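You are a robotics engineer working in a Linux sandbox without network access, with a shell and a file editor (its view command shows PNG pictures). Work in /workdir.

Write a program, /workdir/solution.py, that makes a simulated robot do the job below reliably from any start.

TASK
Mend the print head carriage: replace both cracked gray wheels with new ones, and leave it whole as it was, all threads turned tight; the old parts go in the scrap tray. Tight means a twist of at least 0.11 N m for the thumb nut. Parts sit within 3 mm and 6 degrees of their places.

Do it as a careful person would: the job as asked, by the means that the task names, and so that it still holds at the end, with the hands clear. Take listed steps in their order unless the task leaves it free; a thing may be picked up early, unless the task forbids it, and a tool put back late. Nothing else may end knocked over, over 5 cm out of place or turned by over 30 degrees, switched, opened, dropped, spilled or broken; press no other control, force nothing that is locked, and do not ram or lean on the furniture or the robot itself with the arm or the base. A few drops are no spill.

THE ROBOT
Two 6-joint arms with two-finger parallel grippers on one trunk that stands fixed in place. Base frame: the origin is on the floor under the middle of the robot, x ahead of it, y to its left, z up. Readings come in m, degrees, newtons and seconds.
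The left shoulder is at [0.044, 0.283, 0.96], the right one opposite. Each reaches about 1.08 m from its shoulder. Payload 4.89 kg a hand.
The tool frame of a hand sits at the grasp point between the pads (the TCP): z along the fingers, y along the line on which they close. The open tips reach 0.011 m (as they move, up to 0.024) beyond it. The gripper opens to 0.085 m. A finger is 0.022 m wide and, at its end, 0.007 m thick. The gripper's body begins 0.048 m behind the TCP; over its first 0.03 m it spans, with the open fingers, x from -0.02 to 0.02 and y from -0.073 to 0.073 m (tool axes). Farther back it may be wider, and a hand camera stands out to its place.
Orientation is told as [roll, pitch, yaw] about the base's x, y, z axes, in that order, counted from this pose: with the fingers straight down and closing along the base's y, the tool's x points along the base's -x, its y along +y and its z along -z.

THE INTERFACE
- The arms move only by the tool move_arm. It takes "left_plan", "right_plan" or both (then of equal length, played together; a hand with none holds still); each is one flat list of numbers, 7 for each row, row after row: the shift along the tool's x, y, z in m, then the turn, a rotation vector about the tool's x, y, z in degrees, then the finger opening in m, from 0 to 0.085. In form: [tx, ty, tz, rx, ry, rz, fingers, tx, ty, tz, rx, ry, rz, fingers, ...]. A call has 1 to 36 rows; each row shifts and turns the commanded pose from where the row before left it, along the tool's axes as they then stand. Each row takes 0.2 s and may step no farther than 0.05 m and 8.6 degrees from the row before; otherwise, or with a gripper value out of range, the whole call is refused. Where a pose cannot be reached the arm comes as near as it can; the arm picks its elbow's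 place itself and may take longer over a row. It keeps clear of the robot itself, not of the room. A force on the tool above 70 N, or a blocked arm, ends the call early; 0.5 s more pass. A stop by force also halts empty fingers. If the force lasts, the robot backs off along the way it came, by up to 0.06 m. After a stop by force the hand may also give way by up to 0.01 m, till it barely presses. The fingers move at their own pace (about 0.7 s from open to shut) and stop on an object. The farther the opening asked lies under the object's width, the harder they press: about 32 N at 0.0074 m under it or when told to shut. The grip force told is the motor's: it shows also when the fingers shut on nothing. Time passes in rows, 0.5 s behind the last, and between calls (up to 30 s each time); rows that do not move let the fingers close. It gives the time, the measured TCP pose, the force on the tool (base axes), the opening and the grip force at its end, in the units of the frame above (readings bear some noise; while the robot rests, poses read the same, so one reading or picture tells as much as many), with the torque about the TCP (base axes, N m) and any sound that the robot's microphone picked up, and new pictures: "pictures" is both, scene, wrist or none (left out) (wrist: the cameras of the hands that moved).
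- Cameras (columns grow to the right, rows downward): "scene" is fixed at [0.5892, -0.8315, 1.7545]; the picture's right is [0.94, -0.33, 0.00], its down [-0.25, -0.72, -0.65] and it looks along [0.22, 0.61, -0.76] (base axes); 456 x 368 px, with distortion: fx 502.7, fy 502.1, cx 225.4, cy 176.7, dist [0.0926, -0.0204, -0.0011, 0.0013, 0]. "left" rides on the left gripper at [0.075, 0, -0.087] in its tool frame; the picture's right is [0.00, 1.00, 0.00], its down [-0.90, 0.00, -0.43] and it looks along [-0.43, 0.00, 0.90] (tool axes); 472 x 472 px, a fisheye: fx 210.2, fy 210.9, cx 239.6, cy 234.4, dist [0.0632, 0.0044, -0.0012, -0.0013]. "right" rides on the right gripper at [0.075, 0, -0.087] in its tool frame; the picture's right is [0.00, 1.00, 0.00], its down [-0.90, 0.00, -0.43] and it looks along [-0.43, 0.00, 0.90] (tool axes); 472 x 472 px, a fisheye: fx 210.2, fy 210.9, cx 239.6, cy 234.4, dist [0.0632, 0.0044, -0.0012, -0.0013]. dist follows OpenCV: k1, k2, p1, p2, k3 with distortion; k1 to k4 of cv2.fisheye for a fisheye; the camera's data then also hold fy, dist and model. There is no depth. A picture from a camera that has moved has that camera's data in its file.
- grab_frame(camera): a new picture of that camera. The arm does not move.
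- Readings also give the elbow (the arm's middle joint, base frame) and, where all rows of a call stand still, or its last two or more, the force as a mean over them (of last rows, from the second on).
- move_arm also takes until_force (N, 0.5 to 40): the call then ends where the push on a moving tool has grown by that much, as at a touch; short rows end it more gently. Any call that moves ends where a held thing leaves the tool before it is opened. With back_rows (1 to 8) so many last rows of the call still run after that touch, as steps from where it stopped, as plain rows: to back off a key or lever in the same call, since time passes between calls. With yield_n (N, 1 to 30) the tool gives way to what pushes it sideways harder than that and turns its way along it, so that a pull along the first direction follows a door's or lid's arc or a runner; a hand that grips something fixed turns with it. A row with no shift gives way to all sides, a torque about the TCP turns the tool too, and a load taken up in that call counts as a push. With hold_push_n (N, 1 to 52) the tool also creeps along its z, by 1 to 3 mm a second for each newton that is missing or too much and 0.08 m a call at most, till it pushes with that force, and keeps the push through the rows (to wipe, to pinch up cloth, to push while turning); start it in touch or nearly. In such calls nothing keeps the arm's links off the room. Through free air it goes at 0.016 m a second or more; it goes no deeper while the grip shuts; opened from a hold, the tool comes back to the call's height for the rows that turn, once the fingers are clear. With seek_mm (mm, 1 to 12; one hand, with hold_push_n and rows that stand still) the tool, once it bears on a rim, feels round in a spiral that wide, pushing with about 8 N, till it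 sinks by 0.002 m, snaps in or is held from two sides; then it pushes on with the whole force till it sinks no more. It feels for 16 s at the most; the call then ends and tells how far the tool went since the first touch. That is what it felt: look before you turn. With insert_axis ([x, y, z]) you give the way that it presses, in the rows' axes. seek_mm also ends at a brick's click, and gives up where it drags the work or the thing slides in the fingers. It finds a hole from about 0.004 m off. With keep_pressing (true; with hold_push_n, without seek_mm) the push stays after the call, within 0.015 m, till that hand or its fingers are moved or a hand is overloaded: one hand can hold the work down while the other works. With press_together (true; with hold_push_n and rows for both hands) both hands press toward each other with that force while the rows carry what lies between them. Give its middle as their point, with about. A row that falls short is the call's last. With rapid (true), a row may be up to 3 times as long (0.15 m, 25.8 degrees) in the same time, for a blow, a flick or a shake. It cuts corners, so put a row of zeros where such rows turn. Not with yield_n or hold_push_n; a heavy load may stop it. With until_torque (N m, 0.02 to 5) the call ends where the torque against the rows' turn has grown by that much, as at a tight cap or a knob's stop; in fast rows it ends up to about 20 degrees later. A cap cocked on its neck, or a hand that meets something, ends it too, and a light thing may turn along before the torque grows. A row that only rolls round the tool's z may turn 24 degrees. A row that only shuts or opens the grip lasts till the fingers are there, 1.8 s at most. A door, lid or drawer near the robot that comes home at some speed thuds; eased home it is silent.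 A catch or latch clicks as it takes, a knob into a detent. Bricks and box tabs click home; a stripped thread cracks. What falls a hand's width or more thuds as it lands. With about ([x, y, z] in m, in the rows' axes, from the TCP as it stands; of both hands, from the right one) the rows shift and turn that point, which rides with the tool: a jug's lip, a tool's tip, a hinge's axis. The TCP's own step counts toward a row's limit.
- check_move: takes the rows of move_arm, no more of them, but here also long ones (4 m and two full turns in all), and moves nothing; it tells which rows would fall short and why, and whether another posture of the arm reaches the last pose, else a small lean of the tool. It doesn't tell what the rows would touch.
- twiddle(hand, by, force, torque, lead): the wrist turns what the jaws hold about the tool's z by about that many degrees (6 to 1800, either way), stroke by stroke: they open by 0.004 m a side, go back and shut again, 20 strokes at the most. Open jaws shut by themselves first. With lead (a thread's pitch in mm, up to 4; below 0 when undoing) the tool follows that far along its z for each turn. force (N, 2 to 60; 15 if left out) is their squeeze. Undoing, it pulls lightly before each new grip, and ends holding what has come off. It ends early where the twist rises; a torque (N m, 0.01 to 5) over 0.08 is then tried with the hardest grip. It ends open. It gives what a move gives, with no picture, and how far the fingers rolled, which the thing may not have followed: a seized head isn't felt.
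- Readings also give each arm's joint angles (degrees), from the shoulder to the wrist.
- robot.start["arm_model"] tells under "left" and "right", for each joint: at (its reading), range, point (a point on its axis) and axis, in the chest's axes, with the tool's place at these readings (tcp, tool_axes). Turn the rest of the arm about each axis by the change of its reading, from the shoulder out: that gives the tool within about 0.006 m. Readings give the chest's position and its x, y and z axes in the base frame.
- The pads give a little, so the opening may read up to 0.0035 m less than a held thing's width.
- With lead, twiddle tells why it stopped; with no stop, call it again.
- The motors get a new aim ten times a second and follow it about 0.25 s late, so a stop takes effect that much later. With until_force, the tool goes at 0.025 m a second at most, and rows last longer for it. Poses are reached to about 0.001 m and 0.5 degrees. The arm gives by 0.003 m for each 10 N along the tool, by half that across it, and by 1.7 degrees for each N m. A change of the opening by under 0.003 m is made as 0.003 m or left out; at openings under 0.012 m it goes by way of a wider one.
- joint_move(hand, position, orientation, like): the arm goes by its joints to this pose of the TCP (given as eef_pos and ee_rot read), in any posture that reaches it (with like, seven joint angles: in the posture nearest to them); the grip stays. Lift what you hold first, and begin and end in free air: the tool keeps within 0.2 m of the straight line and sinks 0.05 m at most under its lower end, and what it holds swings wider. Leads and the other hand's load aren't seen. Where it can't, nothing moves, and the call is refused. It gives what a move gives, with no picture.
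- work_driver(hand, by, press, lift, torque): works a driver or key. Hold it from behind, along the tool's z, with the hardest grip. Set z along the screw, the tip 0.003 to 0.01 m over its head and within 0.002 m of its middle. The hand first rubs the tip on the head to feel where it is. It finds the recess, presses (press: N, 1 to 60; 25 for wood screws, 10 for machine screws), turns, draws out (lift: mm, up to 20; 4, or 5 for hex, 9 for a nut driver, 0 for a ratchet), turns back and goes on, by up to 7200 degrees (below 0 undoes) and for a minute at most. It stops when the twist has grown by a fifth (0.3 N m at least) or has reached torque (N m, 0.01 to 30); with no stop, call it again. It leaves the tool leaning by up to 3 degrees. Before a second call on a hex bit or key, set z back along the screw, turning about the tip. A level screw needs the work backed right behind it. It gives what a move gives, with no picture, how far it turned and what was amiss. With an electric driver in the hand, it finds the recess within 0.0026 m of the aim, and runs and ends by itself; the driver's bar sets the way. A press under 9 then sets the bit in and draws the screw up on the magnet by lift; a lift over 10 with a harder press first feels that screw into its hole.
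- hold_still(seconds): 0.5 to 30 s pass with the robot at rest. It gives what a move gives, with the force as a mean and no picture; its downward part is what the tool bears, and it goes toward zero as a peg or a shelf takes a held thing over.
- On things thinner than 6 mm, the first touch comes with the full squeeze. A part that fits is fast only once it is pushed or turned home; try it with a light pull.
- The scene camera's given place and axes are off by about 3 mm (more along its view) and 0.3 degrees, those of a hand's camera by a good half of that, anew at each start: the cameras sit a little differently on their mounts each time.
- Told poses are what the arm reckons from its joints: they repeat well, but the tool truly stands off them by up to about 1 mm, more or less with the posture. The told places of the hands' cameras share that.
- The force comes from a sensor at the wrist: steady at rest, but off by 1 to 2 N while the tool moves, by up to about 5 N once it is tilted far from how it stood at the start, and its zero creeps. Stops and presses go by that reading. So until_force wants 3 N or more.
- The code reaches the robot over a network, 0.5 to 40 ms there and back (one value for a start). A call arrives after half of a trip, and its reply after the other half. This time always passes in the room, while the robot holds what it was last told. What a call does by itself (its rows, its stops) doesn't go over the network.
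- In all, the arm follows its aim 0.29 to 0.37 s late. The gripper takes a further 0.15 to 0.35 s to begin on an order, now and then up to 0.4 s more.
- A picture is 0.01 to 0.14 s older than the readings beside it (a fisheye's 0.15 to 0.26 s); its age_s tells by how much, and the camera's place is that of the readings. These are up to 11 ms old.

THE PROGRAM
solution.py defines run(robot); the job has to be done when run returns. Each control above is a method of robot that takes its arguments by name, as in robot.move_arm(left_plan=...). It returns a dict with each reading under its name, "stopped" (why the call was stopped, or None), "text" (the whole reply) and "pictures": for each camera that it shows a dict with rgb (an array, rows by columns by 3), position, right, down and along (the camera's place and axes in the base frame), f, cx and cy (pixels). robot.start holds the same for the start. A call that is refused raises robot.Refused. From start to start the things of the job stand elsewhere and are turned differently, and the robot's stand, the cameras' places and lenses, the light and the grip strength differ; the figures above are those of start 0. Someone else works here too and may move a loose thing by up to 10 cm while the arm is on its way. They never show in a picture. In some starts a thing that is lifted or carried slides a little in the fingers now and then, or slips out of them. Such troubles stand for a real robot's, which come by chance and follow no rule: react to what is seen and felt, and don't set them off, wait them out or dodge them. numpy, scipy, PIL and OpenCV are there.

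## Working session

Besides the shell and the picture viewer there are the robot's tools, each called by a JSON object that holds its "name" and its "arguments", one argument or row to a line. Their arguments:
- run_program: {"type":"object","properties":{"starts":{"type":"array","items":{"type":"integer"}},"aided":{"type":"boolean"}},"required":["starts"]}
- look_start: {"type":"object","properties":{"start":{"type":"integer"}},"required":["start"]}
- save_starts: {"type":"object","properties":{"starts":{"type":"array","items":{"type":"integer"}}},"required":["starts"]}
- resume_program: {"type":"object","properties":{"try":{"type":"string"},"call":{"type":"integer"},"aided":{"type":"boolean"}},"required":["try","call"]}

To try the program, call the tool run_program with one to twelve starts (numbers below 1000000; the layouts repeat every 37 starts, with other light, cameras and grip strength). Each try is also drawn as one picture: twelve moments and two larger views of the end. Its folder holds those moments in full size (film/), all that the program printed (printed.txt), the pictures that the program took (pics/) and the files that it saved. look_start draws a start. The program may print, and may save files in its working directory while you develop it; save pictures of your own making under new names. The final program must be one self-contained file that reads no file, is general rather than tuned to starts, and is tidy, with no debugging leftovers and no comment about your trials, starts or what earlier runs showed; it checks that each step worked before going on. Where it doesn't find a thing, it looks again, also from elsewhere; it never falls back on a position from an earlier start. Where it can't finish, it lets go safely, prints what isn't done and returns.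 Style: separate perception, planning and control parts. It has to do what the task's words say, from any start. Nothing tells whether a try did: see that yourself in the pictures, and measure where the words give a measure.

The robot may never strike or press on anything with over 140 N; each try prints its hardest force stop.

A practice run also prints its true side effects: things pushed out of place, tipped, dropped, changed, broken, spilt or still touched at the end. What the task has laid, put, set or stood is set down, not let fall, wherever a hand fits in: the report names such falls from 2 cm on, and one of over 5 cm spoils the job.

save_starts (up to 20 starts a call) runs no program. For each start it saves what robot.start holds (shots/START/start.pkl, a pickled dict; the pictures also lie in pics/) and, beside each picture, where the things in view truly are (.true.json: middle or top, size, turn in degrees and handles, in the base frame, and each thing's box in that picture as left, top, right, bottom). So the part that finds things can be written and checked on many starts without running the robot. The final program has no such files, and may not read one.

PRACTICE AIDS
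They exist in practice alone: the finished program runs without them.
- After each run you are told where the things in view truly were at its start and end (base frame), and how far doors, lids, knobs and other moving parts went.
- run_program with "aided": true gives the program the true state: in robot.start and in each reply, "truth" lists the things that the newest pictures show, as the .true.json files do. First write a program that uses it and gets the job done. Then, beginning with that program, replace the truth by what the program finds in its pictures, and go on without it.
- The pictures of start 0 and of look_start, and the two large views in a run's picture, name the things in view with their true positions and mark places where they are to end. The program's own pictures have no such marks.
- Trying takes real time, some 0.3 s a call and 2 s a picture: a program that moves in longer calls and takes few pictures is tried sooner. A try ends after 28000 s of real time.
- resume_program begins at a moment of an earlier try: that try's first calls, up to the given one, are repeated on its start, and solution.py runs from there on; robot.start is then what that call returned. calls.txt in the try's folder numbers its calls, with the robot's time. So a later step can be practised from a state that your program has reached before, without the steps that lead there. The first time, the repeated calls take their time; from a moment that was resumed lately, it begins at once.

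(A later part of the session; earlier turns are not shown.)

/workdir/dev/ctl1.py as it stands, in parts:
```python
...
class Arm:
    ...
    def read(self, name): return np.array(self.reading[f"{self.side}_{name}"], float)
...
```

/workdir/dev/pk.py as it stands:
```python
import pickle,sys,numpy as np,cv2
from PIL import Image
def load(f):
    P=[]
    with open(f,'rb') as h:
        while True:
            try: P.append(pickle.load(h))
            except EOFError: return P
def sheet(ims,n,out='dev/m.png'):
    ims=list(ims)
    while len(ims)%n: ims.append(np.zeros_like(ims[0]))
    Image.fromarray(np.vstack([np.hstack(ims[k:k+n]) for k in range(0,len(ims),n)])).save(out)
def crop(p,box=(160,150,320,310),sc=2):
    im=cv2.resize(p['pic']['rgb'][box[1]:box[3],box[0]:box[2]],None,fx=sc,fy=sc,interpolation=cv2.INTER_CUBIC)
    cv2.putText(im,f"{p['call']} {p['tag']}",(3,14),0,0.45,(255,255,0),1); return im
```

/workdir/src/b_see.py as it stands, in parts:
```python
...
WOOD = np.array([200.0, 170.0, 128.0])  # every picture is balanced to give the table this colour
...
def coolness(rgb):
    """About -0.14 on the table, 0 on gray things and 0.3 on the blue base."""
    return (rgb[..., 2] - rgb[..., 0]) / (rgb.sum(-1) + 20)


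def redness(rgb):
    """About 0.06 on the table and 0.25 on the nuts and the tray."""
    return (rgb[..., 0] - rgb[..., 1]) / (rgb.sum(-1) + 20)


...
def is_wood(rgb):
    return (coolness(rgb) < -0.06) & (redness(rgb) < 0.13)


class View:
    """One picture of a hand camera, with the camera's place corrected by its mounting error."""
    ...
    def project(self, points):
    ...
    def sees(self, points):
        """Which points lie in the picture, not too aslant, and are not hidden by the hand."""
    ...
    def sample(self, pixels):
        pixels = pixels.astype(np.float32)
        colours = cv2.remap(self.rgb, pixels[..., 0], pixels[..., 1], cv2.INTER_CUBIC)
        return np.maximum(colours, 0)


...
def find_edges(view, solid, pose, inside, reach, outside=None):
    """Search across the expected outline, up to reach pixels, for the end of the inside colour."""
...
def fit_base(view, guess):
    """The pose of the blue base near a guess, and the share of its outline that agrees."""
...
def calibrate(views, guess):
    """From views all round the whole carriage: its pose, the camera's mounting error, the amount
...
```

View /workdir/dev/m.png

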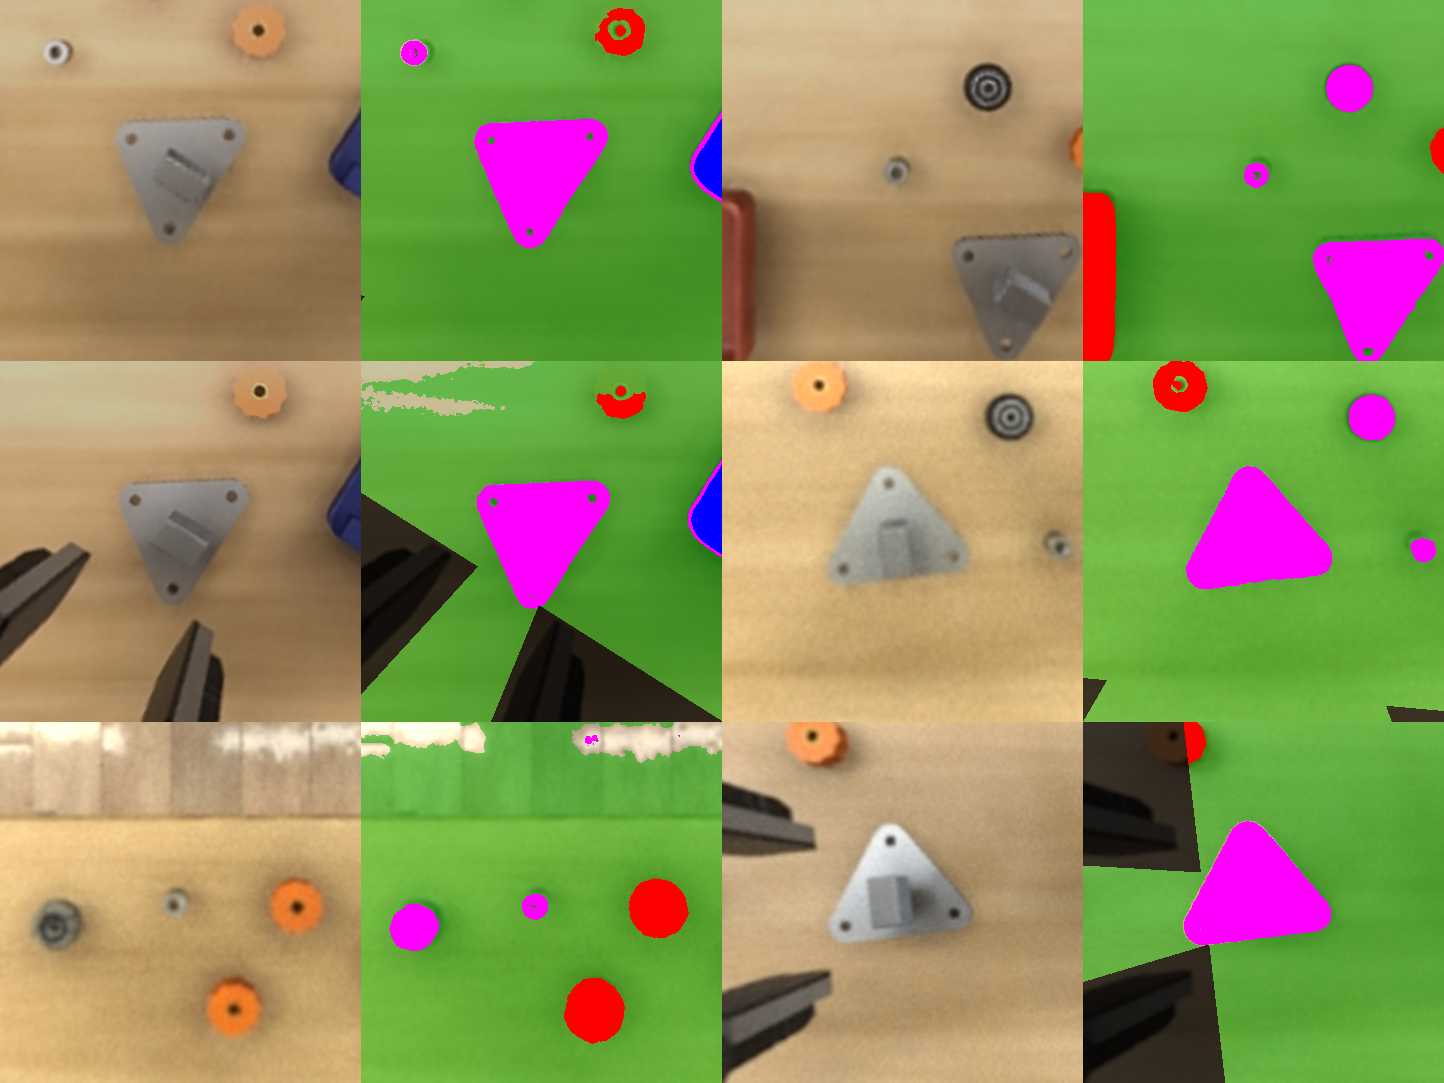

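```bash
cd /workdir && cat > src/a_head.py <<'EOF'
"""Mend the print head carriage: swap its two cracked wheels for new ones."""
import math
from dataclasses import dataclass

import cv2
import numpy as np
from scipy import ndimage
from scipy.spatial.transform import Rotation

# ======================================================================================
# The parts. Lengths in m, angles in degrees, heights above the table.
# ======================================================================================

TABLE = 0.74
UP = np.array([0.0, 0.0, 1.0])

STUDS = np.array([[0.028, 0.0203], [-0.028, 0.0203], [0.0, -0.0203]])  # in the carriage's frame
STUD_TOP = 0.058
BLOCK = np.array([0.0, 0.010])  # the grip block on the front plate, in the carriage's frame
NUT_TIGHT, NUT_FREE = 0.056, 0.061  # a nut's top when it is down, and when it is off its thread
TRAY_INSIDE = np.array([0.100, 0.075])
TRAY_FLOOR = 0.004


@dataclass(frozen=True)
class Kind:
    name: str
    width: float  # across the grip
    radius: float  # of the room it takes up on the table
    hold: float  # how far above its underside the finger tips take it
    seat: float  # where its underside comes to rest on a stud


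NUT = Kind("thumb nut", 0.025, 0.013, 0.0025, 0.049)
PLATE = Kind("front plate", 0.014, 0.039, 0.007, 0.041)
SPACER = Kind("spacer", 0.012, 0.006, 0.002, 0.030)
OLD_WHEEL = Kind("cracked wheel", 0.024, 0.012, 0.002, 0.019)
NEW_WHEEL = Kind("new wheel", 0.024, 0.012, 0.002, 0.019)


def turned(yaw):
    """The 2 x 2 matrix of a turn by yaw."""
    c, s = math.cos(math.radians(yaw)), math.sin(math.radians(yaw))
    return np.array([[c, -s], [s, c]])


def toward(angle):
    return turned(angle)[:, 0]


def wrap(angle, period=360.0):
    return (angle + period / 2) % period - period / 2


def bearing(vector):
    return math.degrees(math.atan2(vector[1], vector[0]))


def distance(a, b):
    return float(np.hypot(a[0] - b[0], a[1] - b[1]))


def at_height(xy, height):
    """Points in the base frame, this high above the table."""
    xy = np.asarray(xy, float)
    return np.concatenate([xy, np.full(xy.shape[:-1] + (1,), TABLE + height)], -1)


@dataclass
class Pose:
    """Where a thing stands on the table."""
    xy: np.ndarray
    yaw: float = 0.0

    def point(self, local):
        return self.xy + np.asarray(local) @ turned(self.yaw).T

    def points(self, local):
        return np.column_stack([self.point(local[:, :2]), TABLE + local[:, 2]])

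    def local(self, xy):
        return (xy - self.xy) @ turned(self.yaw)


def round_solid(profile, centre=(0.0, 0.0)):
    """Points on a turned part with this profile of (radius, height) pairs."""
    a = np.linspace(0, 2 * np.pi, 48, endpoint=False)
    return np.vstack([np.column_stack([centre[0] + r * np.cos(a), centre[1] + r * np.sin(a),
                                       np.full(a.size, z)]) for r, z in profile])


def slab_solid(length, width, corner, profile):
    """Points on a slab with round corners and a profile of (inset, height) pairs."""
    points = []
    for inset, z in profile:
        for k, (sx, sy) in enumerate([(1, 1), (-1, 1), (-1, -1), (1, -1)]):
            for a in np.linspace(0, np.pi / 2, 7) + k * np.pi / 2:
                points.append([sx * (length / 2 - corner) + (corner - inset) * math.cos(a),
                               sy * (width / 2 - corner) + (corner - inset) * math.sin(a), z])
    return np.array(points)


BASE_SOLID = slab_solid(0.100, 0.086, 0.0102, [(0.002, 0), (0, 0.002), (0, 0.0085), (0.001, 0.0095)])
NUT_SOLIDS = [round_solid([(0.01255, 0.047), (0.01255, NUT_TIGHT)], stud) for stud in STUDS]
EOF
cat > src/c_find.py <<'EOF'


def lobe_angle(view, carriage, stud):
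    """The bearing of one of the ten lobes of the tight or nearly tight nut on this stud."""
    edges = find_edges(view, NUT_SOLIDS[stud], carriage, is_orange, 2)
    x, y = (edges.points[:, :2] - STUDS[stud]).T
    a = np.arctan2(y, x)
    terms = np.column_stack([np.cos(10 * a), np.sin(10 * a), np.cos(a), np.sin(a), np.ones(a.size)])
    wave = np.linalg.lstsq(terms, np.clip(-edges.misfit(carriage), -2, 2), rcond=None)[0]
    return carriage.yaw + bearing(wave) / 10


class Patch:
    """A square of the table as it would look from straight above, and what on it is not table."""

    def __init__(self, view, centre, half, height=0.007, cell=0.001):
        ticks = np.arange(-half, half + cell / 2, cell)
        self.cell = cell
        self.xy = np.asarray(centre[:2]) + np.stack(np.meshgrid(ticks, ticks, indexing="ij"), -1)
        points = at_height(self.xy, height)
        self.seen = view.sees(points)
        self.rgb = rgb = view.sample(view.project(points))
        wood = (is_wood(rgb) & self.seen & (rgb[..., 1] > 60)).astype(np.float32)[..., None]
        box = (int(0.07 / cell),) * 2
        table = (cv2.blur(rgb * wood, box) + 0.01 * WOOD) / (cv2.blur(wood, box)[..., None] + 0.01)
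        self.brightness = rgb.sum(-1) / table.sum(-1)
        self.red = (redness(rgb) - redness(table) > 0.045) & self.seen
        self.blue = (coolness(rgb) > 0.04) & self.seen
        self.gray = (coolness(rgb) - coolness(table) > 0.055) | (self.brightness < 0.45)
        self.gray &= self.seen & ~self.red
        self.clear = self.seen & ~self.red & ~self.gray

    def share(self, mask, inner, outer):
        """For each cell: how much of the ring around it is in the mask, as far as it is seen."""
        n = math.ceil(outer / self.cell)
        radius = np.hypot(*np.mgrid[-n:n + 1, -n:n + 1]) * self.cell
        ring = ((radius >= inner) & (radius <= outer)).astype(np.float32)
        count, seen = (cv2.filter2D(m.astype(np.float32), -1, ring, borderType=cv2.BORDER_CONSTANT)
                       for m in (mask, self.seen))
        return count / np.maximum(seen, (0.6 if inner else 0.95) * ring.sum())

    def discs(self, mask, radius, ground):
        """The middles of round spots of about this radius in the mask, with ground around them."""
        filled = self.share(mask, 0, radius)
        around = self.share(ground, radius + 0.004, radius + 0.009)
        score = np.where((filled > 0.6) & (around > 0.65), filled + around, 0)
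        found = []
        while score.max() > 0:
            peak = self.xy[np.unravel_index(score.argmax(), score.shape)]
            gap = np.linalg.norm(self.xy - peak, axis=-1)
            found.append(self.xy[mask & (gap < radius + 0.004)].mean(0))
            score[gap < 2 * radius] = 0
        return found

    def blobs(self, mask, least, most):
        """The cells of each connected piece of the mask whose area lies between these."""
        mask = cv2.morphologyEx(mask.astype(np.uint8), cv2.MORPH_CLOSE, np.ones((3, 3), np.uint8))
        count, labels, stats, _ = cv2.connectedComponentsWithStats(mask)
        return [self.xy[labels == k] for k in range(1, count)
                if least <= stats[k, cv2.CC_STAT_AREA] * self.cell ** 2 <= most]

    def rim_brightness(self, xy):
        gap = np.linalg.norm(self.xy - xy, axis=-1)
        return float(np.median(self.brightness[(gap > 0.008) & (gap < 0.0105)]))


def rectangle(cells):
    """The pose, length and width of the smallest rectangle around these cells."""
    centre, (a, b), angle = cv2.minAreaRect((cells * 1000).astype(np.float32))
    pose = Pose(np.array(centre) / 1000, angle if a >= b else angle + 90)
    return pose, max(a, b) / 1000, min(a, b) / 1000


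def nuts_seen(view, carriage):
    """How many of the studs of a carriage in this pose show an orange nut."""
    rings = [carriage.points(round_solid([(0.008, NUT_TIGHT)], stud)) for stud in STUDS]
    return float(np.sum(np.mean(redness(view.sample(view.project(np.array(rings)))) > 0.1, 1)))


def find_carriage(view, near, half, last_yaw=0.0):
    """Its pose (or None) and how sure that is. Without nuts, the last yaw tells front from back."""
    patch = Patch(view, near, half, 0.0095, 0.002)
    roughs = [rectangle(cells)[0] for cells in patch.blobs(patch.blue, 0.0015, 0.012)]
    fits = [fit_base(view, Pose(rough.xy, rough.yaw + turn))
            for rough in roughs for turn in range(0, 180, 15)]
    pose, share = max(fits, key=lambda fit: fit[1], default=(None, 0.0))
    if share < 0.35:
        return None, 0.0
    yaw = last_yaw + wrap(pose.yaw - last_yaw, 180)
    same, other = Pose(pose.xy, yaw), Pose(pose.xy, yaw + 180)
    return (other if nuts_seen(view, other) > nuts_seen(view, same) + 0.6 else same), share


def find_tray(view, near, half):
    """Its pose (or None) and how sure that is."""
    patch = Patch(view, near, half, 0.016, 0.002)
    best = None, 0.0
    for cells in patch.blobs(redness(patch.rgb) * patch.seen > 0.14, 0.005, 0.016):
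        pose, length, width = rectangle(cells)
        sure = 1 - (abs(length - 0.112) + abs(width - 0.087)) / 0.04
        if sure > best[1] and len(cells) * patch.cell ** 2 > 0.7 * length * width:
            best = pose, sure
    return best


def find_plates(patch):
    """Poses of the grip block of gray shapes whose outline is that of the front plate."""
    directions = np.array([toward(a) for a in range(0, 360, 10)])
    found = []
    for cells in patch.blobs(patch.gray & ~patch.blue, 0.0018, 0.004):
        extent, fits = (cells @ directions.T).max(0), []
        for yaw in range(0, 360, 2):
            rest = extent - (STUDS @ turned(yaw).T @ directions.T).max(0) - 0.0085
            xy = 2 * rest @ directions / len(directions)
            fits.append((np.abs(rest - directions @ xy).mean(), yaw, xy))
        misfit, yaw, xy = min(fits, key=lambda fit: fit[0])
        if misfit < 0.0015:
            found.append(Pose(Pose(xy, yaw).point(BLOCK), yaw))
    return found


def find_parts(view, kind, near, half):
    """Poses of the parts of this kind that lie on the bare table."""
    patch = Patch(view, near, half, 0.003 if kind is PLATE else 0.007)
    if kind is PLATE:
        return find_plates(patch)
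    spots = patch.discs(patch.red if kind is NUT else patch.gray, kind.radius, patch.clear)
    if kind in (OLD_WHEEL, NEW_WHEEL):
        spots = [xy for xy in spots if (patch.rim_brightness(xy) < 0.42) == (kind is NEW_WHEEL)]
    return [Pose(xy) for xy in spots]
EOF
cat > dev/t7.py <<'EOF'
import sys,time; sys.path.insert(0,'dev')
from pk import *
exec(open('src/a_head.py').read()+open('src/b_see.py').read()+open('src/c_find.py').read())
np.set_printoptions(precision=1,suppress=True,linewidth=200)
def tr(q,name,low=False): return [t for t in q['truth'] if t['name']==name and (not low or t['centre'][2]<0.752)]
def err(xy,T): 
    if not T: return 'FALSE(%.2f,%.2f)'%tuple(xy)
    d=min(distance(xy,t['centre']) for t in T); return '%.1f'%(d*1e3) if d<0.02 else 'FALSE(%.2f,%.2f)'%tuple(xy)
if __name__=='__main__':
  for st in (0,1,3,5,9,12,19,20,27,31,32):
    Q=[p for p in pickle.load(open(f'runs/008_start{st}/pics.pkl','rb')) if p['tag']=='survey']
    allT={'truth':[t for q in Q for t in q['truth']]}
    C=[];Tr=[];W=[];t0=time.time()
    for q in Q:
        v=View(q['pic'],np.zeros(6),q['w'])
        p,s=find_carriage(v,v.place,0.3)
        if p: C.append(err(p.xy,tr(allT,'print head carriage'))+'/%d/%.2f'%(wrap(p.yaw-tr(allT,'print head carriage')[0]['yaw']),s))
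        p,s=find_tray(v,v.place,0.3)
        if p: Tr.append(err(p.xy,tr(allT,'scrap tray'))+'/%.2f'%s)
        pa=Patch(v,v.place,0.3)
        for xy in pa.discs(pa.gray,0.012,pa.clear): W.append(err(xy,tr(allT,'roller wheel',True))+'/%.2f'%pa.rim_brightness(xy))
    print(st,'%.1fs'%(time.time()-t0),'C',*C,'\n   T',*Tr,'\n   W',*W)
EOF
python3 dev/t7.py
```

```text
0 1.0s C 5.0/0/0.61 1.5/0/0.60 2.0/0/0.72 
   T 2.2/0.97 1.4/0.82 
   W 2.2/0.36 FALSE(0.58,0.29)/0.84 FALSE(0.56,0.35)/0.77 3.5/0.41 4.2/0.37 FALSE(0.55,0.18)/0.75 FALSE(0.55,-0.22)/0.94 FALSE(0.57,-0.15)/0.74 2.2/0.29 1.9/0.37 FALSE(1.02,-0.08)/1.24
1 1.0s C 0.7/0/0.73 1.8/0/0.68 0.7/0/0.62 
   T FALSE(0.79,-0.04)/0.73 FALSE(0.79,-0.04)/0.78 FALSE(0.79,-0.04)/0.92 
   W 3.3/0.28 0.4/0.27 FALSE(0.57,0.35)/0.57 FALSE(0.57,0.32)/0.61 2.9/0.42 4.4/0.30 FALSE(0.57,0.11)/0.71 FALSE(0.55,0.19)/0.67 FALSE(0.68,-0.54)/0.19 FALSE(0.56,-0.15)/0.59 FALSE(0.69,-0.49)/0.19 FALSE(0.88,-0.46)/0.40 FALSE(0.69,-0.47)/0.20 FALSE(0.55,-0.22)/0.73 FALSE(0.98,0.04)/1.28
3 1.0s C 9.0/-89/0.38 3.9/0/0.82 0.4/0/0.75 
   T 1.5/0.92 2.1/0.88 
   W 1.9/0.45 3.3/0.31 FALSE(0.56,0.35)/0.52 FALSE(0.90,0.20)/0.89 FALSE(0.56,0.33)/0.52 4.8/0.29 4.4/0.38 FALSE(0.56,0.11)/0.61 FALSE(0.93,0.29)/1.21 FALSE(0.67,0.18)/0.56 FALSE(0.71,0.11)/0.46 FALSE(0.56,-0.15)/0.62 FALSE(0.55,-0.22)/0.74 1.1/0.28 FALSE(1.01,-0.11)/1.34 FALSE(0.90,0.20)/1.14
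5 0.9s C 3.5/0/0.69 2.0/0/0.75 
   T 1.4/0.82 3.4/0.73 2.1/0.92 
   W 2.3/0.32 2.3/0.45 FALSE(0.58,0.31)/0.86 FALSE(0.77,0.16)/0.48 FALSE(0.56,0.35)/0.76 4.6/0.37 FALSE(1.02,0.28)/1.18 FALSE(0.55,0.18)/0.88 FALSE(0.71,-0.54)/0.26 FALSE(0.55,-0.22)/0.85 FALSE(0.71,-0.46)/0.52
9 1.0s C 6.8/0/0.70 5.8/0/0.66 1.9/0/0.69 
   T 1.6/0.88 2.3/0.97 
   W 5.6/0.39 FALSE(0.91,0.38)/1.21 FALSE(0.83,0.24)/0.40 FALSE(0.95,0.35)/0.87 6.1/0.31 6.4/0.46 FALSE(0.90,0.38)/1.13 FALSE(1.00,0.24)/0.92 FALSE(0.56,0.11)/0.58 FALSE(0.55,0.18)/0.60 FALSE(1.01,0.21)/1.07 FALSE(0.90,0.36)/1.15 FALSE(0.68,-0.54)/0.25 FALSE(0.56,-0.15)/0.63 FALSE(0.69,-0.51)/0.21 0.9/0.57 FALSE(1.00,0.09)/1.16 FALSE(1.02,0.06)/1.20
12 0.9s C 3.4/0/0.65 4.8/0/0.62 
   T 4.1/0.88 1.6/0.86 
   W 2.2/0.34 FALSE(0.56,0.35)/0.55 FALSE(0.57,0.33)/0.57 3.5/0.39 3.3/0.58 FALSE(0.56,0.11)/0.63 FALSE(0.55,0.19)/0.63 4.4/0.41 FALSE(0.56,-0.15)/0.59 FALSE(0.55,-0.22)/0.72 2.4/0.42 1.4/0.59 FALSE(1.02,-0.06)/1.17
19 0.8s C 2.7/-1/0.53 4.7/-1/0.57 
   T FALSE(0.89,-0.14)/0.92 FALSE(0.89,-0.14)/0.83 
   W FALSE(0.58,0.30)/1.00 FALSE(0.56,0.35)/0.76 0.4/0.39 FALSE(0.58,0.11)/0.97 FALSE(0.55,-0.22)/0.89 0.4/0.35
20 0.9s C 2.7/0/0.65 3.3/0/0.69 1.7/0/0.70 
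   T 3.4/0.74 2.1/0.64 1.4/0.94 
   W FALSE(0.56,0.35)/0.74 FALSE(0.57,0.31)/0.77 FALSE(0.55,0.18)/0.77 FALSE(0.55,-0.22)/0.92 FALSE(0.57,-0.15)/0.75 4.0/0.32
27 1.2s C 5.0/0/0.72 1.5/0/0.71 1.1/0/0.68 
   T 2.3/0.67 
   W FALSE(0.70,0.16)/1.26 5.2/0.32 7.7/0.35 FALSE(0.70,0.31)/1.20 FALSE(0.70,0.28)/1.21 FALSE(0.70,0.25)/1.18 FALSE(0.57,0.31)/0.78 FALSE(0.56,0.36)/0.71 6.5/0.34 7.9/0.33 FALSE(0.69,0.02)/1.21 FALSE(0.70,-0.07)/1.19 FALSE(0.70,0.06)/1.29 FALSE(0.70,-0.09)/1.16 FALSE(0.70,0.08)/1.24 FALSE(0.55,0.18)/0.80 FALSE(0.60,-0.31)/1.17 FALSE(0.70,-0.38)/1.16 FALSE(0.59,-0.34)/1.16 FALSE(0.77,-0.54)/0.22 FALSE(0.70,-0.32)/1.16 FALSE(0.70,-0.47)/1.14 FALSE(0.60,-0.36)/1.16 FALSE(0.70,-0.53)/1.25 FALSE(0.55,-0.22)/0.88 3.4/0.33 FALSE(0.60,-0.14)/1.17 FALSE(0.70,-0.17)/1.16 FALSE(0.70,-0.14)/1.16 FALSE(0.70,-0.29)/1.14 FALSE(0.70,-0.27)/1.13 FALSE(0.70,-0.12)/1.18 FALSE(0.60,-0.10)/1.20 FALSE(0.70,-0.31)/1.10 FALSE(0.81,0.07)/0.61
31 1.0s C 1.3/0/0.82 2.5/0/0.79 
   T 3.5/0.97 3.5/0.97 
   W 1.1/0.32 2.3/0.27 FALSE(0.56,0.35)/0.38 FALSE(0.57,0.32)/0.55 1.9/0.49 2.3/0.33 FALSE(0.56,0.11)/0.61 FALSE(0.56,-0.15)/0.56 FALSE(0.55,-0.22)/0.69 4.8/0.30 4.1/0.28 FALSE(1.02,-0.12)/1.13 FALSE(0.66,0.13)/0.61 FALSE(0.69,0.03)/0.51 FALSE(1.02,-0.10)/1.14
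32 1.0s C 1.5/0/0.70 1.5/0/0.77 
   T 2.4/0.82 FALSE(0.78,0.02)/0.39 1.2/0.98 
   W 1.5/0.32 FALSE(0.56,0.35)/0.55 FALSE(0.57,0.33)/0.56 1.0/0.33 1.8/0.32 FALSE(0.56,0.11)/0.63 FALSE(0.90,-0.03)/1.27 FALSE(0.55,0.19)/0.60 FALSE(1.01,-0.18)/1.11 FALSE(0.56,-0.15)/0.58 7.7/0.52 FALSE(1.00,-0.13)/0.44 FALSE(0.90,-0.03)/1.23 FALSE(0.55,-0.22)/0.71 2.5/0.31 0.8/0.56 FALSE(0.90,-0.05)/1.16 FALSE(0.90,-0.07)/1.12 FALSE(0.72,0.27)/0.58
```

```bash
cd /workdir && cat > dev/t8.py <<'EOF'
import sys; sys.path.insert(0,'dev')
from t7 import *
names={'NUT':'thumb nut','PLATE':'front plate','SPACER':'aluminum spacer'}
for st in (1,3,9,16,21):
    P=load(f'runs/009_start{st}/pics.pks')
    out={k:[] for k in ('NUT','PLATE','SPACER','new','old','falseW')}
    for q in [p for p in P if p['tag'].split()[0] in('all','hover','find','high','parked')]:
        v=View(q['pic'],np.zeros(6),q['w']); c=np.array(q['pos'][:2])
        for k,n in names.items():
            for p in find_parts(v,globals()[k],c,0.12):
                if k=='PLATE':
                    T=tr(q,n); out[k].append(err(p.point(-BLOCK),T)+('/%d'%wrap(p.yaw-T[0]['yaw']) if T else ''))
                else: out[k].append(err(p.xy,tr(q,n,True)))
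        pa=Patch(v,c,0.12)
        for xy in pa.discs(pa.gray,0.012,pa.clear):
            a,b=err(xy,tr(q,'roller wheel',True)),err(xy,tr(q,'cracked gray wheel',True))
            k,e=('new',a) if 'F' not in a else ('old',b) if 'F' not in b else ('falseW',a)
            out[k].append(e+'/%.2f'%pa.rim_brightness(xy))
    print(st)
    for k,o in out.items(): print('  ',k,*o)
EOF
python3 dev/t8.py
cat > dev/t9.py <<'EOF'
import sys; sys.path.insert(0,'dev')
from t7 import *
for f in ('009_start1','009_start3','009_start9','009_start16','009_start21','010_start3'):
    P=load(f'runs/{f}/pics.pks')
    cal=[p for p in P if p['tag']=='cal']; c=tr(cal[0],'print head carriage')[0]
    car,m,b,sh=calibrate([View(p['pic'],np.zeros(6),p['w']) for p in cal],Pose(np.array(c['centre'][:2]),c['yaw']))
    o=[]
    for q in [p for p in P if p['tag']=='frame']:
        v=View(q['pic'],m,q['w']); p,s=fit_base(v,Pose(car.xy+b,car.yaw))
        if s<0.3: continue
        car=Pose(p.xy-b,p.yaw); k=int(np.argmin([distance(car.point(x),q['pos']) for x in STUDS]))
        T=[t for t in tr(q,'thumb nut') if distance(t['centre'],car.point(STUDS[k]))<0.004 and t['centre'][2]<0.7915]
        if T: o.append('%d:%d'%(k,wrap(lobe_angle(v,car,k)-T[0]['yaw'],36)))
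    print(f,*o)
EOF
python3 dev/t9.py
```

```text
1
   NUT FALSE(0.83,0.22) 0.7 3.1 FALSE(0.82,0.00) FALSE(0.76,0.00)
   PLATE
   SPACER FALSE(0.64,0.29) FALSE(0.63,0.28)
   new 6.4/0.46
   old
   falseW FALSE(0.78,0.29)/0.37
3
   NUT FALSE(0.71,0.11) 2.4 1.3 4.2 3.4 3.4 6.3
   PLATE
   SPACER FALSE(0.56,0.18) FALSE(0.56,0.13) FALSE(0.56,0.17) FALSE(0.56,0.14) FALSE(0.71,0.11) FALSE(0.57,-0.14) FALSE(0.61,0.16) FALSE(0.63,0.26) 2.5 2.5 FALSE(0.57,0.33) FALSE(0.64,0.39) FALSE(0.57,0.34) FALSE(0.63,0.40) FALSE(0.65,0.51) FALSE(0.66,0.50)
   new 1.4/0.30
   old 4.7/0.75
   falseW FALSE(0.70,0.11)/0.46 FALSE(0.56,-0.13)/0.53 FALSE(0.64,0.26)/0.83 FALSE(0.62,0.17)/0.58 FALSE(0.57,0.33)/0.55
9
   NUT FALSE(0.84,0.23) 3.3 3.5 1.2 8.1 2.9 3.5 3.9 3.7 5.1 4.2 4.6 4.8 6.3 4.0 2.3 5.2 5.2 2.4 3.2 3.2 5.3 5.3 1.4 4.1 5.0 4.4 3.9
   PLATE 5.4/0 6.2/0 2.3/0 4.9/0
   SPACER FALSE(0.69,0.08) FALSE(0.77,0.37) FALSE(0.77,0.38) FALSE(0.78,0.38) FALSE(0.77,0.37) FALSE(0.78,0.39) FALSE(0.90,0.39) FALSE(0.70,0.04) FALSE(0.70,0.03) FALSE(0.71,0.04) FALSE(0.69,0.08) FALSE(0.70,0.07) FALSE(0.78,0.06) 3.2 FALSE(0.69,0.08) FALSE(0.70,0.08) FALSE(0.69,0.08) 1.6 FALSE(0.78,0.38) FALSE(0.77,0.37) 5.0 FALSE(0.80,0.50) FALSE(0.81,0.50) 3.3 FALSE(0.73,0.52) FALSE(0.81,0.50) FALSE(0.81,0.51) FALSE(0.73,0.52) 6.0 FALSE(0.69,0.08) FALSE(0.73,0.21) FALSE(0.77,0.12) FALSE(0.82,0.09) FALSE(0.77,0.07) 5.1 FALSE(0.69,0.08) FALSE(0.77,0.12) FALSE(0.77,0.07) FALSE(0.72,0.52) 5.5 FALSE(0.80,0.50) FALSE(0.69,0.45) FALSE(0.90,0.39) 4.1 FALSE(0.69,0.08) FALSE(0.77,0.12) FALSE(0.74,0.20) FALSE(0.77,0.07) FALSE(0.78,0.12) FALSE(0.70,0.09) FALSE(0.76,0.20) FALSE(0.70,0.08) FALSE(0.78,0.07) 4.0 FALSE(0.80,0.49) FALSE(0.77,0.37) FALSE(0.79,0.26) 3.7 FALSE(0.81,0.26) FALSE(0.77,0.39) FALSE(0.77,0.37) FALSE(0.78,0.38) 1.7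 FALSE(0.82,0.09) FALSE(0.78,0.12) FALSE(0.67,0.14) FALSE(0.78,0.07) FALSE(0.66,0.14) 3.7 FALSE(0.72,0.52) FALSE(0.81,0.51) FALSE(0.72,0.53) FALSE(0.72,0.21) FALSE(0.77,0.12) FALSE(0.77,0.07) FALSE(0.61,0.08) FALSE(0.63,0.10) FALSE(0.63,0.08) FALSE(0.67,0.13) FALSE(0.64,0.08) FALSE(0.67,0.15) FALSE(0.66,0.14) FALSE(0.81,0.50) FALSE(0.80,0.50) FALSE(0.62,0.40) FALSE(0.72,0.53) FALSE(0.80,0.50) FALSE(0.81,0.51) FALSE(0.89,0.39)
   new 5.6/0.31 3.9/0.41 2.2/0.35 4.9/0.48 4.1/0.29 3.8/0.54 5.6/0.61 5.3/0.36 5.2/0.32 3.0/0.35 6.0/0.29 3.4/0.36 1.9/0.32 5.5/0.39
   old 5.3/0.82 4.2/0.84 4.1/0.73 6.3/0.83 5.6/0.88 5.5/0.74 5.2/0.78 5.8/0.80 4.8/0.73 4.6/0.85
   falseW FALSE(0.91,0.39)/0.86 FALSE(0.70,0.04)/1.11 FALSE(0.78,0.07)/0.87 FALSE(0.78,0.11)/0.98 FALSE(0.81,0.09)/0.91 FALSE(0.78,0.07)/1.01 FALSE(0.74,0.21)/0.58 FALSE(0.78,0.11)/0.86 FALSE(0.81,0.09)/0.77 FALSE(0.78,0.07)/0.86 FALSE(0.77,0.11)/0.83 FALSE(0.78,0.07)/0.80 FALSE(0.75,0.19)/0.54 FALSE(0.78,0.12)/0.92 FALSE(0.78,0.08)/0.85 FALSE(0.77,0.19)/0.60 FALSE(0.79,0.26)/0.60 FALSE(0.80,0.26)/0.70 FALSE(0.82,0.09)/0.78 FALSE(0.78,0.12)/0.86 FALSE(0.78,0.08)/0.95 FALSE(0.78,0.11)/0.96 FALSE(0.78,0.08)/0.95 FALSE(0.73,0.21)/0.59 FALSE(0.82,0.09)/0.79 FALSE(0.64,0.09)/1.11 FALSE(0.62,0.35)/1.11 FALSE(0.62,0.40)/1.12 FALSE(0.90,0.39)/1.24 FALSE(0.91,0.36)/1.29
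16
   NUT FALSE(0.81,0.03) FALSE(0.87,-0.04) FALSE(0.82,0.09) 4.5 2.4 3.3 3.4 3.9 0.4 5.0 3.4 7.2 4.0 3.6 3.5 3.0 7.6 4.2 3.9 3.7 5.1 4.2 3.4 4.6 4.3
   PLATE 1.4/-1 2.7/-1 3.8/-1
   SPACER FALSE(0.67,0.13) FALSE(0.81,0.08) FALSE(0.60,-0.00) FALSE(0.80,0.02) FALSE(0.60,0.05) FALSE(0.73,0.27) FALSE(0.60,0.12) FALSE(0.81,0.11) FALSE(0.67,-0.07) FALSE(0.74,0.10) FALSE(0.73,0.27) FALSE(0.73,0.28) FALSE(0.76,0.21) 5.6 FALSE(0.81,0.01) FALSE(0.60,-0.05) FALSE(0.60,-0.01) 3.8 FALSE(0.73,0.27) FALSE(0.80,0.25) FALSE(0.76,0.22) FALSE(0.72,0.28) FALSE(0.73,0.28) FALSE(0.81,0.19) 3.5 FALSE(0.72,-0.16) FALSE(0.73,-0.17) FALSE(0.61,-0.09) 3.0 FALSE(0.73,0.28) FALSE(0.80,0.25) FALSE(0.75,0.34) FALSE(0.76,0.22) FALSE(0.75,0.35) FALSE(0.74,0.28) 2.4 FALSE(0.75,0.33) FALSE(0.73,0.27) FALSE(0.80,0.10) FALSE(0.80,0.25) FALSE(0.81,0.19) FALSE(0.75,0.10) FALSE(0.76,0.21) FALSE(0.74,0.10) FALSE(0.77,0.10) 4.1 FALSE(0.72,-0.16) FALSE(0.81,0.01) 3.9 FALSE(0.64,-0.12) FALSE(0.64,-0.11) FALSE(0.72,-0.16) FALSE(0.72,-0.17) FALSE(0.73,-0.16) 3.9 FALSE(0.64,-0.18) FALSE(0.64,-0.17) FALSE(0.64,-0.08) FALSE(0.72,-0.17) FALSE(0.73,-0.16) FALSE(0.73,0.27) FALSE(0.63,0.38) FALSE(0.75,0.33) FALSE(0.76,0.34) FALSE(0.76,0.22) FALSE(0.78,0.24) FALSE(0.75,0.34) 3.9 FALSE(0.80,0.25) FALSE(0.73,0.27) FALSE(0.76,0.21) FALSE(0.61,0.31) FALSE(0.76,0.34) FALSE(0.75,0.33) FALSE(0.75,0.34) FALSE(0.73,0.28) 4.3 FALSE(0.63,-0.13) 3.8 FALSE(0.76,0.34) FALSE(0.76,0.22) FALSE(0.75,0.33) FALSE(0.75,0.34) FALSE(0.75,0.33) FALSE(0.80,0.11) FALSE(0.80,0.25) FALSE(0.76,0.21) FALSE(0.81,0.02) FALSE(0.63,-0.05) FALSE(0.66,-0.15) FALSE(0.78,0.01) FALSE(0.63,0.29) FALSE(0.67,-0.08) FALSE(0.65,-0.01) FALSE(0.65,0.01)
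   new 2.9/0.37 1.6/0.36 1.9/0.48 3.3/0.42 2.5/0.35 2.4/0.41
   old 4.1/0.70 1.0/0.85 6.9/0.68 3.5/0.67 3.8/0.79 2.6/0.83 2.8/0.76 3.4/0.94 3.0/0.83 7.6/0.75
   falseW FALSE(0.60,0.04)/0.68 FALSE(0.60,0.01)/0.76 FALSE(0.80,0.11)/0.47 FALSE(0.79,0.11)/0.52 FALSE(0.77,0.21)/0.93 FALSE(0.76,0.11)/0.62 FALSE(0.74,0.01)/0.50 FALSE(0.60,-0.03)/0.81 FALSE(0.80,0.01)/0.48 FALSE(0.60,-0.02)/0.79 FALSE(0.80,0.24)/1.06 FALSE(0.80,0.20)/1.13 FALSE(0.77,0.22)/1.46 FALSE(0.61,-0.08)/0.80 FALSE(0.61,-0.07)/0.81 FALSE(0.65,0.23)/0.68 FALSE(0.80,0.24)/0.87 FALSE(0.77,0.23)/1.04 FALSE(0.80,0.20)/0.92 FALSE(0.80,0.24)/0.87 FALSE(0.79,0.11)/0.59 FALSE(0.77,0.21)/1.08 FALSE(0.74,0.01)/0.53 FALSE(0.80,0.01)/0.58 FALSE(0.77,0.21)/0.89 FALSE(0.62,0.30)/0.79 FALSE(0.77,0.22)/1.05 FALSE(0.79,0.11)/0.45 FALSE(0.80,0.24)/0.80 FALSE(0.77,0.21)/1.41 FALSE(0.81,0.02)/0.51
21
   NUT FALSE(0.83,0.28) 1.0 3.3 4.1 2.3 2.8 FALSE(0.73,0.00) 4.9
   PLATE
   SPACER FALSE(0.76,0.30) FALSE(0.76,0.41) 1.3 4.7 FALSE(0.81,0.55) FALSE(0.81,0.54)
   new 7.3/0.23
   old 1.6/0.70
   falseW FALSE(0.76,0.30)/0.36 FALSE(0.76,0.41)/0.86
009_start1 0:-17 0:16 1:-17 1:-16 2:-16
009_start3 0:17 0:17 1:-17 1:-17 2:17 2:-15
009_start9 0:-17 0:15 1:17 1:16 2:-17 2:17 0:17 0:17 1:17 1:17 2:-17 2:-17 2:17 2:-17 2:-17
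009_start16 0:-17 0:-16 1:17 1:16 2:16 2:15 1:17 1:17
009_start21 0:17 0:-17 1:-17 1:17 2:17 2:17
010_start3 0:-17 0:-17 0:-17 0:-17 1:17 1:-17 1:-17 1:-17 2:17 2:-17 2:-17 2:-17
```

```bash
cd /workdir && python3 - <<'EOF'
import re
s=open('src/c_find.py').read()
a=s.index('    def share(self'); b=s.index('    def blobs(')
s=s[:a]+'''    def share(self, mask, inner, outer):
        """For each cell: how much of the ring around it is in the mask."""
        n = math.ceil(outer / self.cell)
        radius = np.hypot(*np.mgrid[-n:n + 1, -n:n + 1]) * self.cell
        ring = ((radius >= inner) & (radius <= outer)).astype(np.float32)
        return cv2.filter2D(mask.astype(np.float32), -1, ring / ring.sum(),
                            borderType=cv2.BORDER_CONSTANT)

    def discs(self, mask, radius):
        """The middles of round spots of about this radius in the mask."""
        filled = self.share(mask, 0, radius)
        around = self.share(self.seen & ~mask, radius + 0.004, radius + 0.008)
        score = np.where((filled > 0.7) & (around > 0.88), filled + around, 0)
        found = []
        while score.max() > 0:
            peak = self.xy[np.unravel_index(score.argmax(), score.shape)]
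            gap = np.linalg.norm(self.xy - peak, axis=-1)
            found.append(self.xy[mask & (gap < radius + 0.004)].mean(0))
            score[gap < 2 * radius] = 0
        return found

'''+s[b:]
s=s.replace('''        self.gray &= self.seen & ~self.red
        self.clear = self.seen & ~self.red & ~self.gray
''','''        self.gray &= self.seen & ~self.red & ~self.blue
        self.clear = self.seen & ~self.red & ~self.gray & ~self.blue
''').replace("patch.blobs(patch.gray & ~patch.blue,","patch.blobs(patch.gray,").replace("kind.radius, patch.clear)","kind.radius)")
open('src/c_find.py','w').write(s)
EOF
sed -i 's/,0.012,pa.clear)/,0.012)/' dev/t7.py dev/t8.py; python3 dev/t7.py | grep W; python3 dev/t8.py
python3 - <<'EOF'
import sys; sys.path.insert(0,'dev')
from t7 import *
P=load('runs/010_start3/pics.pks')
for q in [p for p in P if p['tag']=='frame']: print(q['call'],[(t['centre'][:2],t['yaw']) for t in tr(q,'thumb nut')],[t['yaw'] for t in tr(q,'print head carriage')])
EOF
```

```text
   W 2.2/0.36 3.5/0.41 4.2/0.37 FALSE(0.86,-0.08)/0.59 FALSE(0.86,-0.11)/0.75 2.2/0.29 1.9/0.37
   W 3.3/0.28 0.4/0.27 3.0/0.42 4.4/0.30 FALSE(0.76,0.25)/0.31 FALSE(0.81,0.23)/0.68
   W 1.9/0.45 3.3/0.31 4.8/0.29 4.4/0.38
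   W 2.3/0.32 2.3/0.45 4.6/0.37
   W 6.1/0.31 6.4/0.46 0.9/0.57 FALSE(0.77,0.24)/0.28
   W 2.2/0.34 3.5/0.39 3.3/0.59 FALSE(0.81,0.45)/0.63 4.4/0.41 2.4/0.42 1.4/0.59
   W 0.4/0.39 0.4/0.35
   W FALSE(0.87,0.19)/0.47 4.0/0.32 FALSE(0.84,0.16)/0.62
   W 5.2/0.32 6.5/0.34 7.9/0.33 FALSE(0.69,0.02)/1.21 FALSE(0.70,-0.07)/1.19 FALSE(0.85,0.03)/0.31 FALSE(0.70,-0.47)/1.14
   W 1.1/0.32 2.3/0.27 1.9/0.49 2.3/0.33 4.8/0.30 4.1/0.28
   W 1.5/0.32 1.0/0.33 1.8/0.32 2.5/0.31 0.8/0.56 FALSE(0.97,-0.01)/0.60
1
   NUT FALSE(0.77,0.23) FALSE(0.82,0.22)
   PLATE
   SPACER
   new
   old
   falseW
3
   NUT FALSE(0.67,0.17) FALSE(0.65,0.11) FALSE(0.71,0.11) 1.3 4.2 3.4
   PLATE
   SPACER FALSE(0.56,0.13)
   new 1.4/0.30
   old 4.7/0.75
   falseW
9
   NUT FALSE(0.79,0.28) FALSE(0.78,0.22) FALSE(0.84,0.23) 3.3 3.6 1.2 2.9 3.5 3.9 3.7 5.1 4.2 4.6 4.8 6.3 4.0 2.3 5.2 5.2 2.4 3.2 3.2 5.3 5.4 4.1 5.0 3.9
   PLATE 5.4/0 6.2/0 2.3/0 4.9/0
   SPACER 5.0 3.3 6.0 5.1 FALSE(0.72,0.52) 5.5 4.1 4.0 3.7 1.7 3.7
   new 3.9/0.41 2.2/0.36 4.9/0.48 4.1/0.29 3.8/0.54 5.6/0.61 5.3/0.36 5.2/0.32 3.0/0.35 6.0/0.29 3.4/0.36 5.5/0.39
   old 5.3/0.82 4.2/0.84 4.1/0.73 6.3/0.83 5.6/0.88 5.2/0.78 5.8/0.80 4.8/0.73 4.6/0.85
   falseW FALSE(0.70,0.04)/1.11 FALSE(0.64,0.09)/1.11 FALSE(0.77,0.22)/0.32
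16
   NUT FALSE(0.76,0.07) 3.4 3.9 3.4 4.0 3.6 3.5 3.0 4.2 3.9 4.2 4.6
   PLATE 1.4/-1 2.7/-1 3.8/-1
   SPACER FALSE(0.67,0.14) 3.5 3.0 2.4 4.1 3.9 FALSE(0.64,-0.12) 3.9 FALSE(0.64,-0.18) FALSE(0.63,0.38) 3.9 4.3 3.8
   new 2.9/0.37 1.6/0.36 1.9/0.48 3.3/0.42 2.5/0.35 2.4/0.41
   old 3.5/0.67 3.8/0.79 2.6/0.83 2.8/0.76 3.4/0.94 3.0/0.83
   falseW
21
   NUT FALSE(0.81,0.21) FALSE(0.78,0.26) FALSE(0.83,0.28) 1.0 4.1 2.3 2.8
   PLATE
   SPACER 1.3
   new
   old 1.6/0.70
   falseW
13 [([0.664, 0.164], -61.0), ([0.691, 0.115], -61.0), ([0.642, 0.12], -61.0)] [-61.0]
58 [([0.667, 0.164], -64.0), ([0.691, 0.114], -63.0), ([0.643, 0.121], -64.0)] [-64.0]
60 [([0.667, 0.164], -64.0), ([0.691, 0.114], -63.0), ([0.643, 0.121], -64.0)] [-64.0]
86 [([0.664, 0.163], -61.0), ([0.691, 0.114], -52.0), ([0.642, 0.119], -61.0)] [-61.0]
88 [([0.664, 0.163], -61.0), ([0.691, 0.114], -52.0), ([0.642, 0.119], -61.0)] [-61.0]
133 [([0.663, 0.164], -64.0), ([0.687, 0.114], -55.0), ([0.638, 0.122], -64.0)] [-64.0]
135 [([0.663, 0.164], -64.0), ([0.687, 0.114], -55.0), ([0.638, 0.122], -64.0)] [-64.0]
161 [([0.661, 0.165], -54.0), ([0.688, 0.115], -52.0), ([0.639, 0.121], -62.0)] [-62.0]
163 [([0.661, 0.165], -54.0), ([0.688, 0.115], -52.0), ([0.639, 0.121], -62.0)] [-62.0]
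206 [([0.671, 0.157], -70.0), ([0.683, 0.103], -68.0), ([0.637, 0.122], -78.0)] [-78.0]
208 [([0.671, 0.157], -70.0), ([0.683, 0.103], -68.0), ([0.637, 0.122], -78.0)] [-78.0]
234 [([0.669, 0.159], -69.0), ([0.682, 0.104], -67.0), ([0.636, 0.123], -77.0)] [-77.0]
```

```bash
cd /workdir && python3 - <<'EOF'
import sys; sys.path.insert(0,'dev')
from t7 import *
ims=[]
for f in ('009_start9','009_start16','009_start3'):
    P=load(f'runs/{f}/pics.pks')
    cal=[p for p in P if p['tag']=='cal']; c=tr(cal[0],'print head carriage')[0]
    car,m,b,sh=calibrate([View(p['pic'],np.zeros(6),p['w']) for p in cal],Pose(np.array(c['centre'][:2]),c['yaw']))
    q=[p for p in P if p['tag']=='frame'][0]; v=View(q['pic'],m,q['w'])
    t=np.arange(-0.05,0.05,0.0002); loc=np.stack(np.meshgrid(t,-t),-1)
    ims.append(v.sample(v.project(at_height(car.point(loc),0.056))).clip(0,255).astype(np.uint8))
    for k in range(3):
        e=find_edges(v,NUT_SOLIDS[k],car,is_orange,2); x,y=(e.points[:,:2]-STUDS[k]).T; a=np.arctan2(y,x); r=np.clip(-e.misfit(car),-2,2); o=[]
        for n in (8,9,10,11,12):
            T=np.column_stack([np.cos(n*a),np.sin(n*a),np.cos(a),np.sin(a),np.ones(a.size)]); w=np.linalg.lstsq(T,r,rcond=None)[0]; o.append('%d:%.2f@%d'%(n,np.hypot(*w[:2]),bearing(w)/n))
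        print(f,k,len(a),*o)
sheet(ims,3)
for f in ('009_start1','009_start3','009_start9','009_start16','009_start21'):
    P=load(f'runs/{f}/pics.pks'); o=[]
    for q in P:
        if q['tag'] in('gripped nut','lifted nut','carried nut','picked nut','seated nut'):
            T=[t for t in tr(q,'thumb nut') if distance(t['centre'],q['pos'])<0.005]
            if T: d=q['rot'][2]+90-T[0]['yaw']; o.append('%.1f(m30 %d m36 %d)'%(q['w']*1e3,wrap(d,30),wrap(d,36)))
    print(f,*sorted(set(o)))
EOF
grep -h "pushed\|turned" runs/009_start{1,3,16,21}/printed.txt | cut -c1-90 | head -50
```

```text
009_start9 0 75 8:0.06@-1 9:0.17@1 10:0.59@-17 11:0.11@-16 12:0.04@2
009_start9 1 84 8:0.02@-13 9:0.02@9 10:0.74@-17 11:0.11@6 12:0.07@1
009_start9 2 75 8:0.19@-6 9:0.06@3 10:0.66@17 11:0.10@12 12:0.04@-8
009_start16 0 74 8:0.13@8 9:0.12@-4 10:0.50@-17 11:0.11@-11 12:0.02@4
009_start16 1 83 8:0.03@-15 9:0.08@-8 10:0.68@-17 11:0.11@2 12:0.03@13
009_start16 2 80 8:0.11@4 9:0.08@3 10:0.59@-17 11:0.04@9 12:0.10@-11
009_start3 0 75 8:0.07@5 9:0.11@-7 10:0.62@17 11:0.09@11 12:0.06@-1
009_start3 1 83 8:0.04@-3 9:0.05@-2 10:0.76@-17 11:0.08@4 12:0.03@0
009_start3 2 81 8:0.03@-19 9:0.14@-5 10:0.60@17 11:0.04@2 12:0.11@-11
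009_start1 26.1(m30 -3 m36 2) 26.1(m30 -5 m36 0)
009_start3 25.3(m30 -13 m36 -1) 25.3(m30 -14 m36 -14) 25.3(m30 -15 m36 -15) 25.6(m30 10 m36 10)
009_start9 25.2(m30 -12 m36 0) 25.2(m30 -13 m36 -1) 25.2(m30 13 m36 13) 25.6(m30 -6 m36 0) 25.6(m30 -7 m36 -1) 25.6(m30 10 m36 10) 26.0(m30 -5 m36 0)
009_start16 25.2(m30 -13 m36 -7) 25.2(m30 14 m36 -9) 25.6(m30 10 m36 -7) 25.6(m30 11 m36 -6) 25.6(m30 8 m36 -9) 26.0(m30 5 m36 17)
009_start21 25.3(m30 -14 m36 -14) 26.0(m30 -1 m36 -13) 26.0(m30 0 m36 -6)
[26 t32 r34] pushed z46.5 F [-3.9  1.3 17.3] T0.02 w25.1 gf29 
[27 t34 r48] turned z45.9 F [-2.4 -0.4 16.9] T-0.02 w25.1 gf29 
[96 t154 r393] pushed z47.7 F [-2.7  3.2 19.6] T0.01 w25.1 gf29 
[97 t156 r409] turned z46.1 F [-4.7  0.1 16.4] T-0.03 w25.1 gf29 
[166 t278 r722] pushed z46.4 F [-4.7  0.9 19.2] T0.00 w26.1 gf29 
[167 t280 r748] turned z43.0 F [-1.2 -1.2 11.2] T-0.14 w25.1 gf29 
[26 t33 r29] pushed z46.2 F [-6.3  2.2 18.8] T-0.04 w25.3 gf25 
[27 t35 r43] turned z45.6 F [-4.6 -1.2 18.1] T-0.02 w25.3 gf25 
[93 t154 r335] pushed z46.7 F [-4.4  1.7 19.7] T0.04 w25.3 gf25 
[94 t157 r351] turned z45.3 F [-3.1 -0.9 17.3] T-0.05 w25.3 gf25 
[163 t282 r725] pushed z46.5 F [-2.3  3.  19.4] T0.01 w25.9 gf25 
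[164 t284 r743] turned z43.7 F [-0.3  1.4 13. ] T-0.04 w25.3 gf25 
[26 t33 r31] pushed z48.0 F [-4.   1.9 18.7] T0.02 w25.2 gf36 
[27 t35 r43] turned z48.4 F [ 1.3  0.2 17.5] T-0.02 w25.2 gf36 
[96 t158 r422] pushed z47.5 F [-4.4  2.1 18.6] T0.00 w25.2 gf35 
[97 t160 r436] turned z47.5 F [ 3.7 -0.2 17. ] T-0.03 w25.2 gf36 
[166 t284 r806] pushed z47.8 F [-5.1  2.3 19.6] T0.00 w26.0 gf36 
[167 t286 r821] turned z47.9 F [-5.1  2.3 19.3] T-0.03 w26.0 gf36 
[582 t859 r1912] pushed z49.4 F [-4.6  1.6 17.7] T0.01 w25.2 gf36 
[583 t864 r1953] turned z49.0 F [-3.9 -0.1 16.4] T0.04 w25.2 gf36  59.7
[584 t864 r1961] unpushed z49.1 F [-0.4 -1.2  1.8] T0.02 w25.2 gf36 
[588 t871 r1985] pushed z49.7 F [-4.6  2.2 17. ] T0.02 w25.2 gf36 
[589 t874 r2016] turned z49.7 F [0.1 0.8 1. ] T-0.01 w25.2 gf36 stopped in row 13 (left ha
[594 t880 r2059] unpushed z49.7 F [ 0.1  0.4 -0.1] T0.04 w25.2 gf36 
[674 t1020 r2443] pushed z48.8 F [-4.9  1.9 18.4] T-0.01 w26.0 gf36 
[675 t1021 r2449] turned z48.9 F [-0.6  0.5  0.9] T-0.07 w26.0 gf36 stopped in row 2 (left
[680 t1026 r2481] unpushed z48.7 F [-0.2  0.1 -0.2] T0.05 w26.0 gf36 
[26 t33 r32] pushed z48.0 F [-3.7  1.  19.2] T0.02 w25.3 gf34 
[27 t36 r46] turned z48.0 F [-0.8 -1.1 18.8] T-0.02 w25.3 gf33 
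[96 t156 r370] pushed z47.1 F [-5.1  0.7 19. ] T-0.01 w25.3 gf33 
[97 t159 r384] turned z47.1 F [-1.5 -0.8 18.5] T-0.04 w25.3 gf33 
[166 t281 r672] pushed z47.9 F [-5.1  1.5 20.3] T0.01 w26.0 gf34 
[167 t284 r685] turned z47.9 F [-2.4  1.6 19.3] T-0.01 w26.0 gf34 
```

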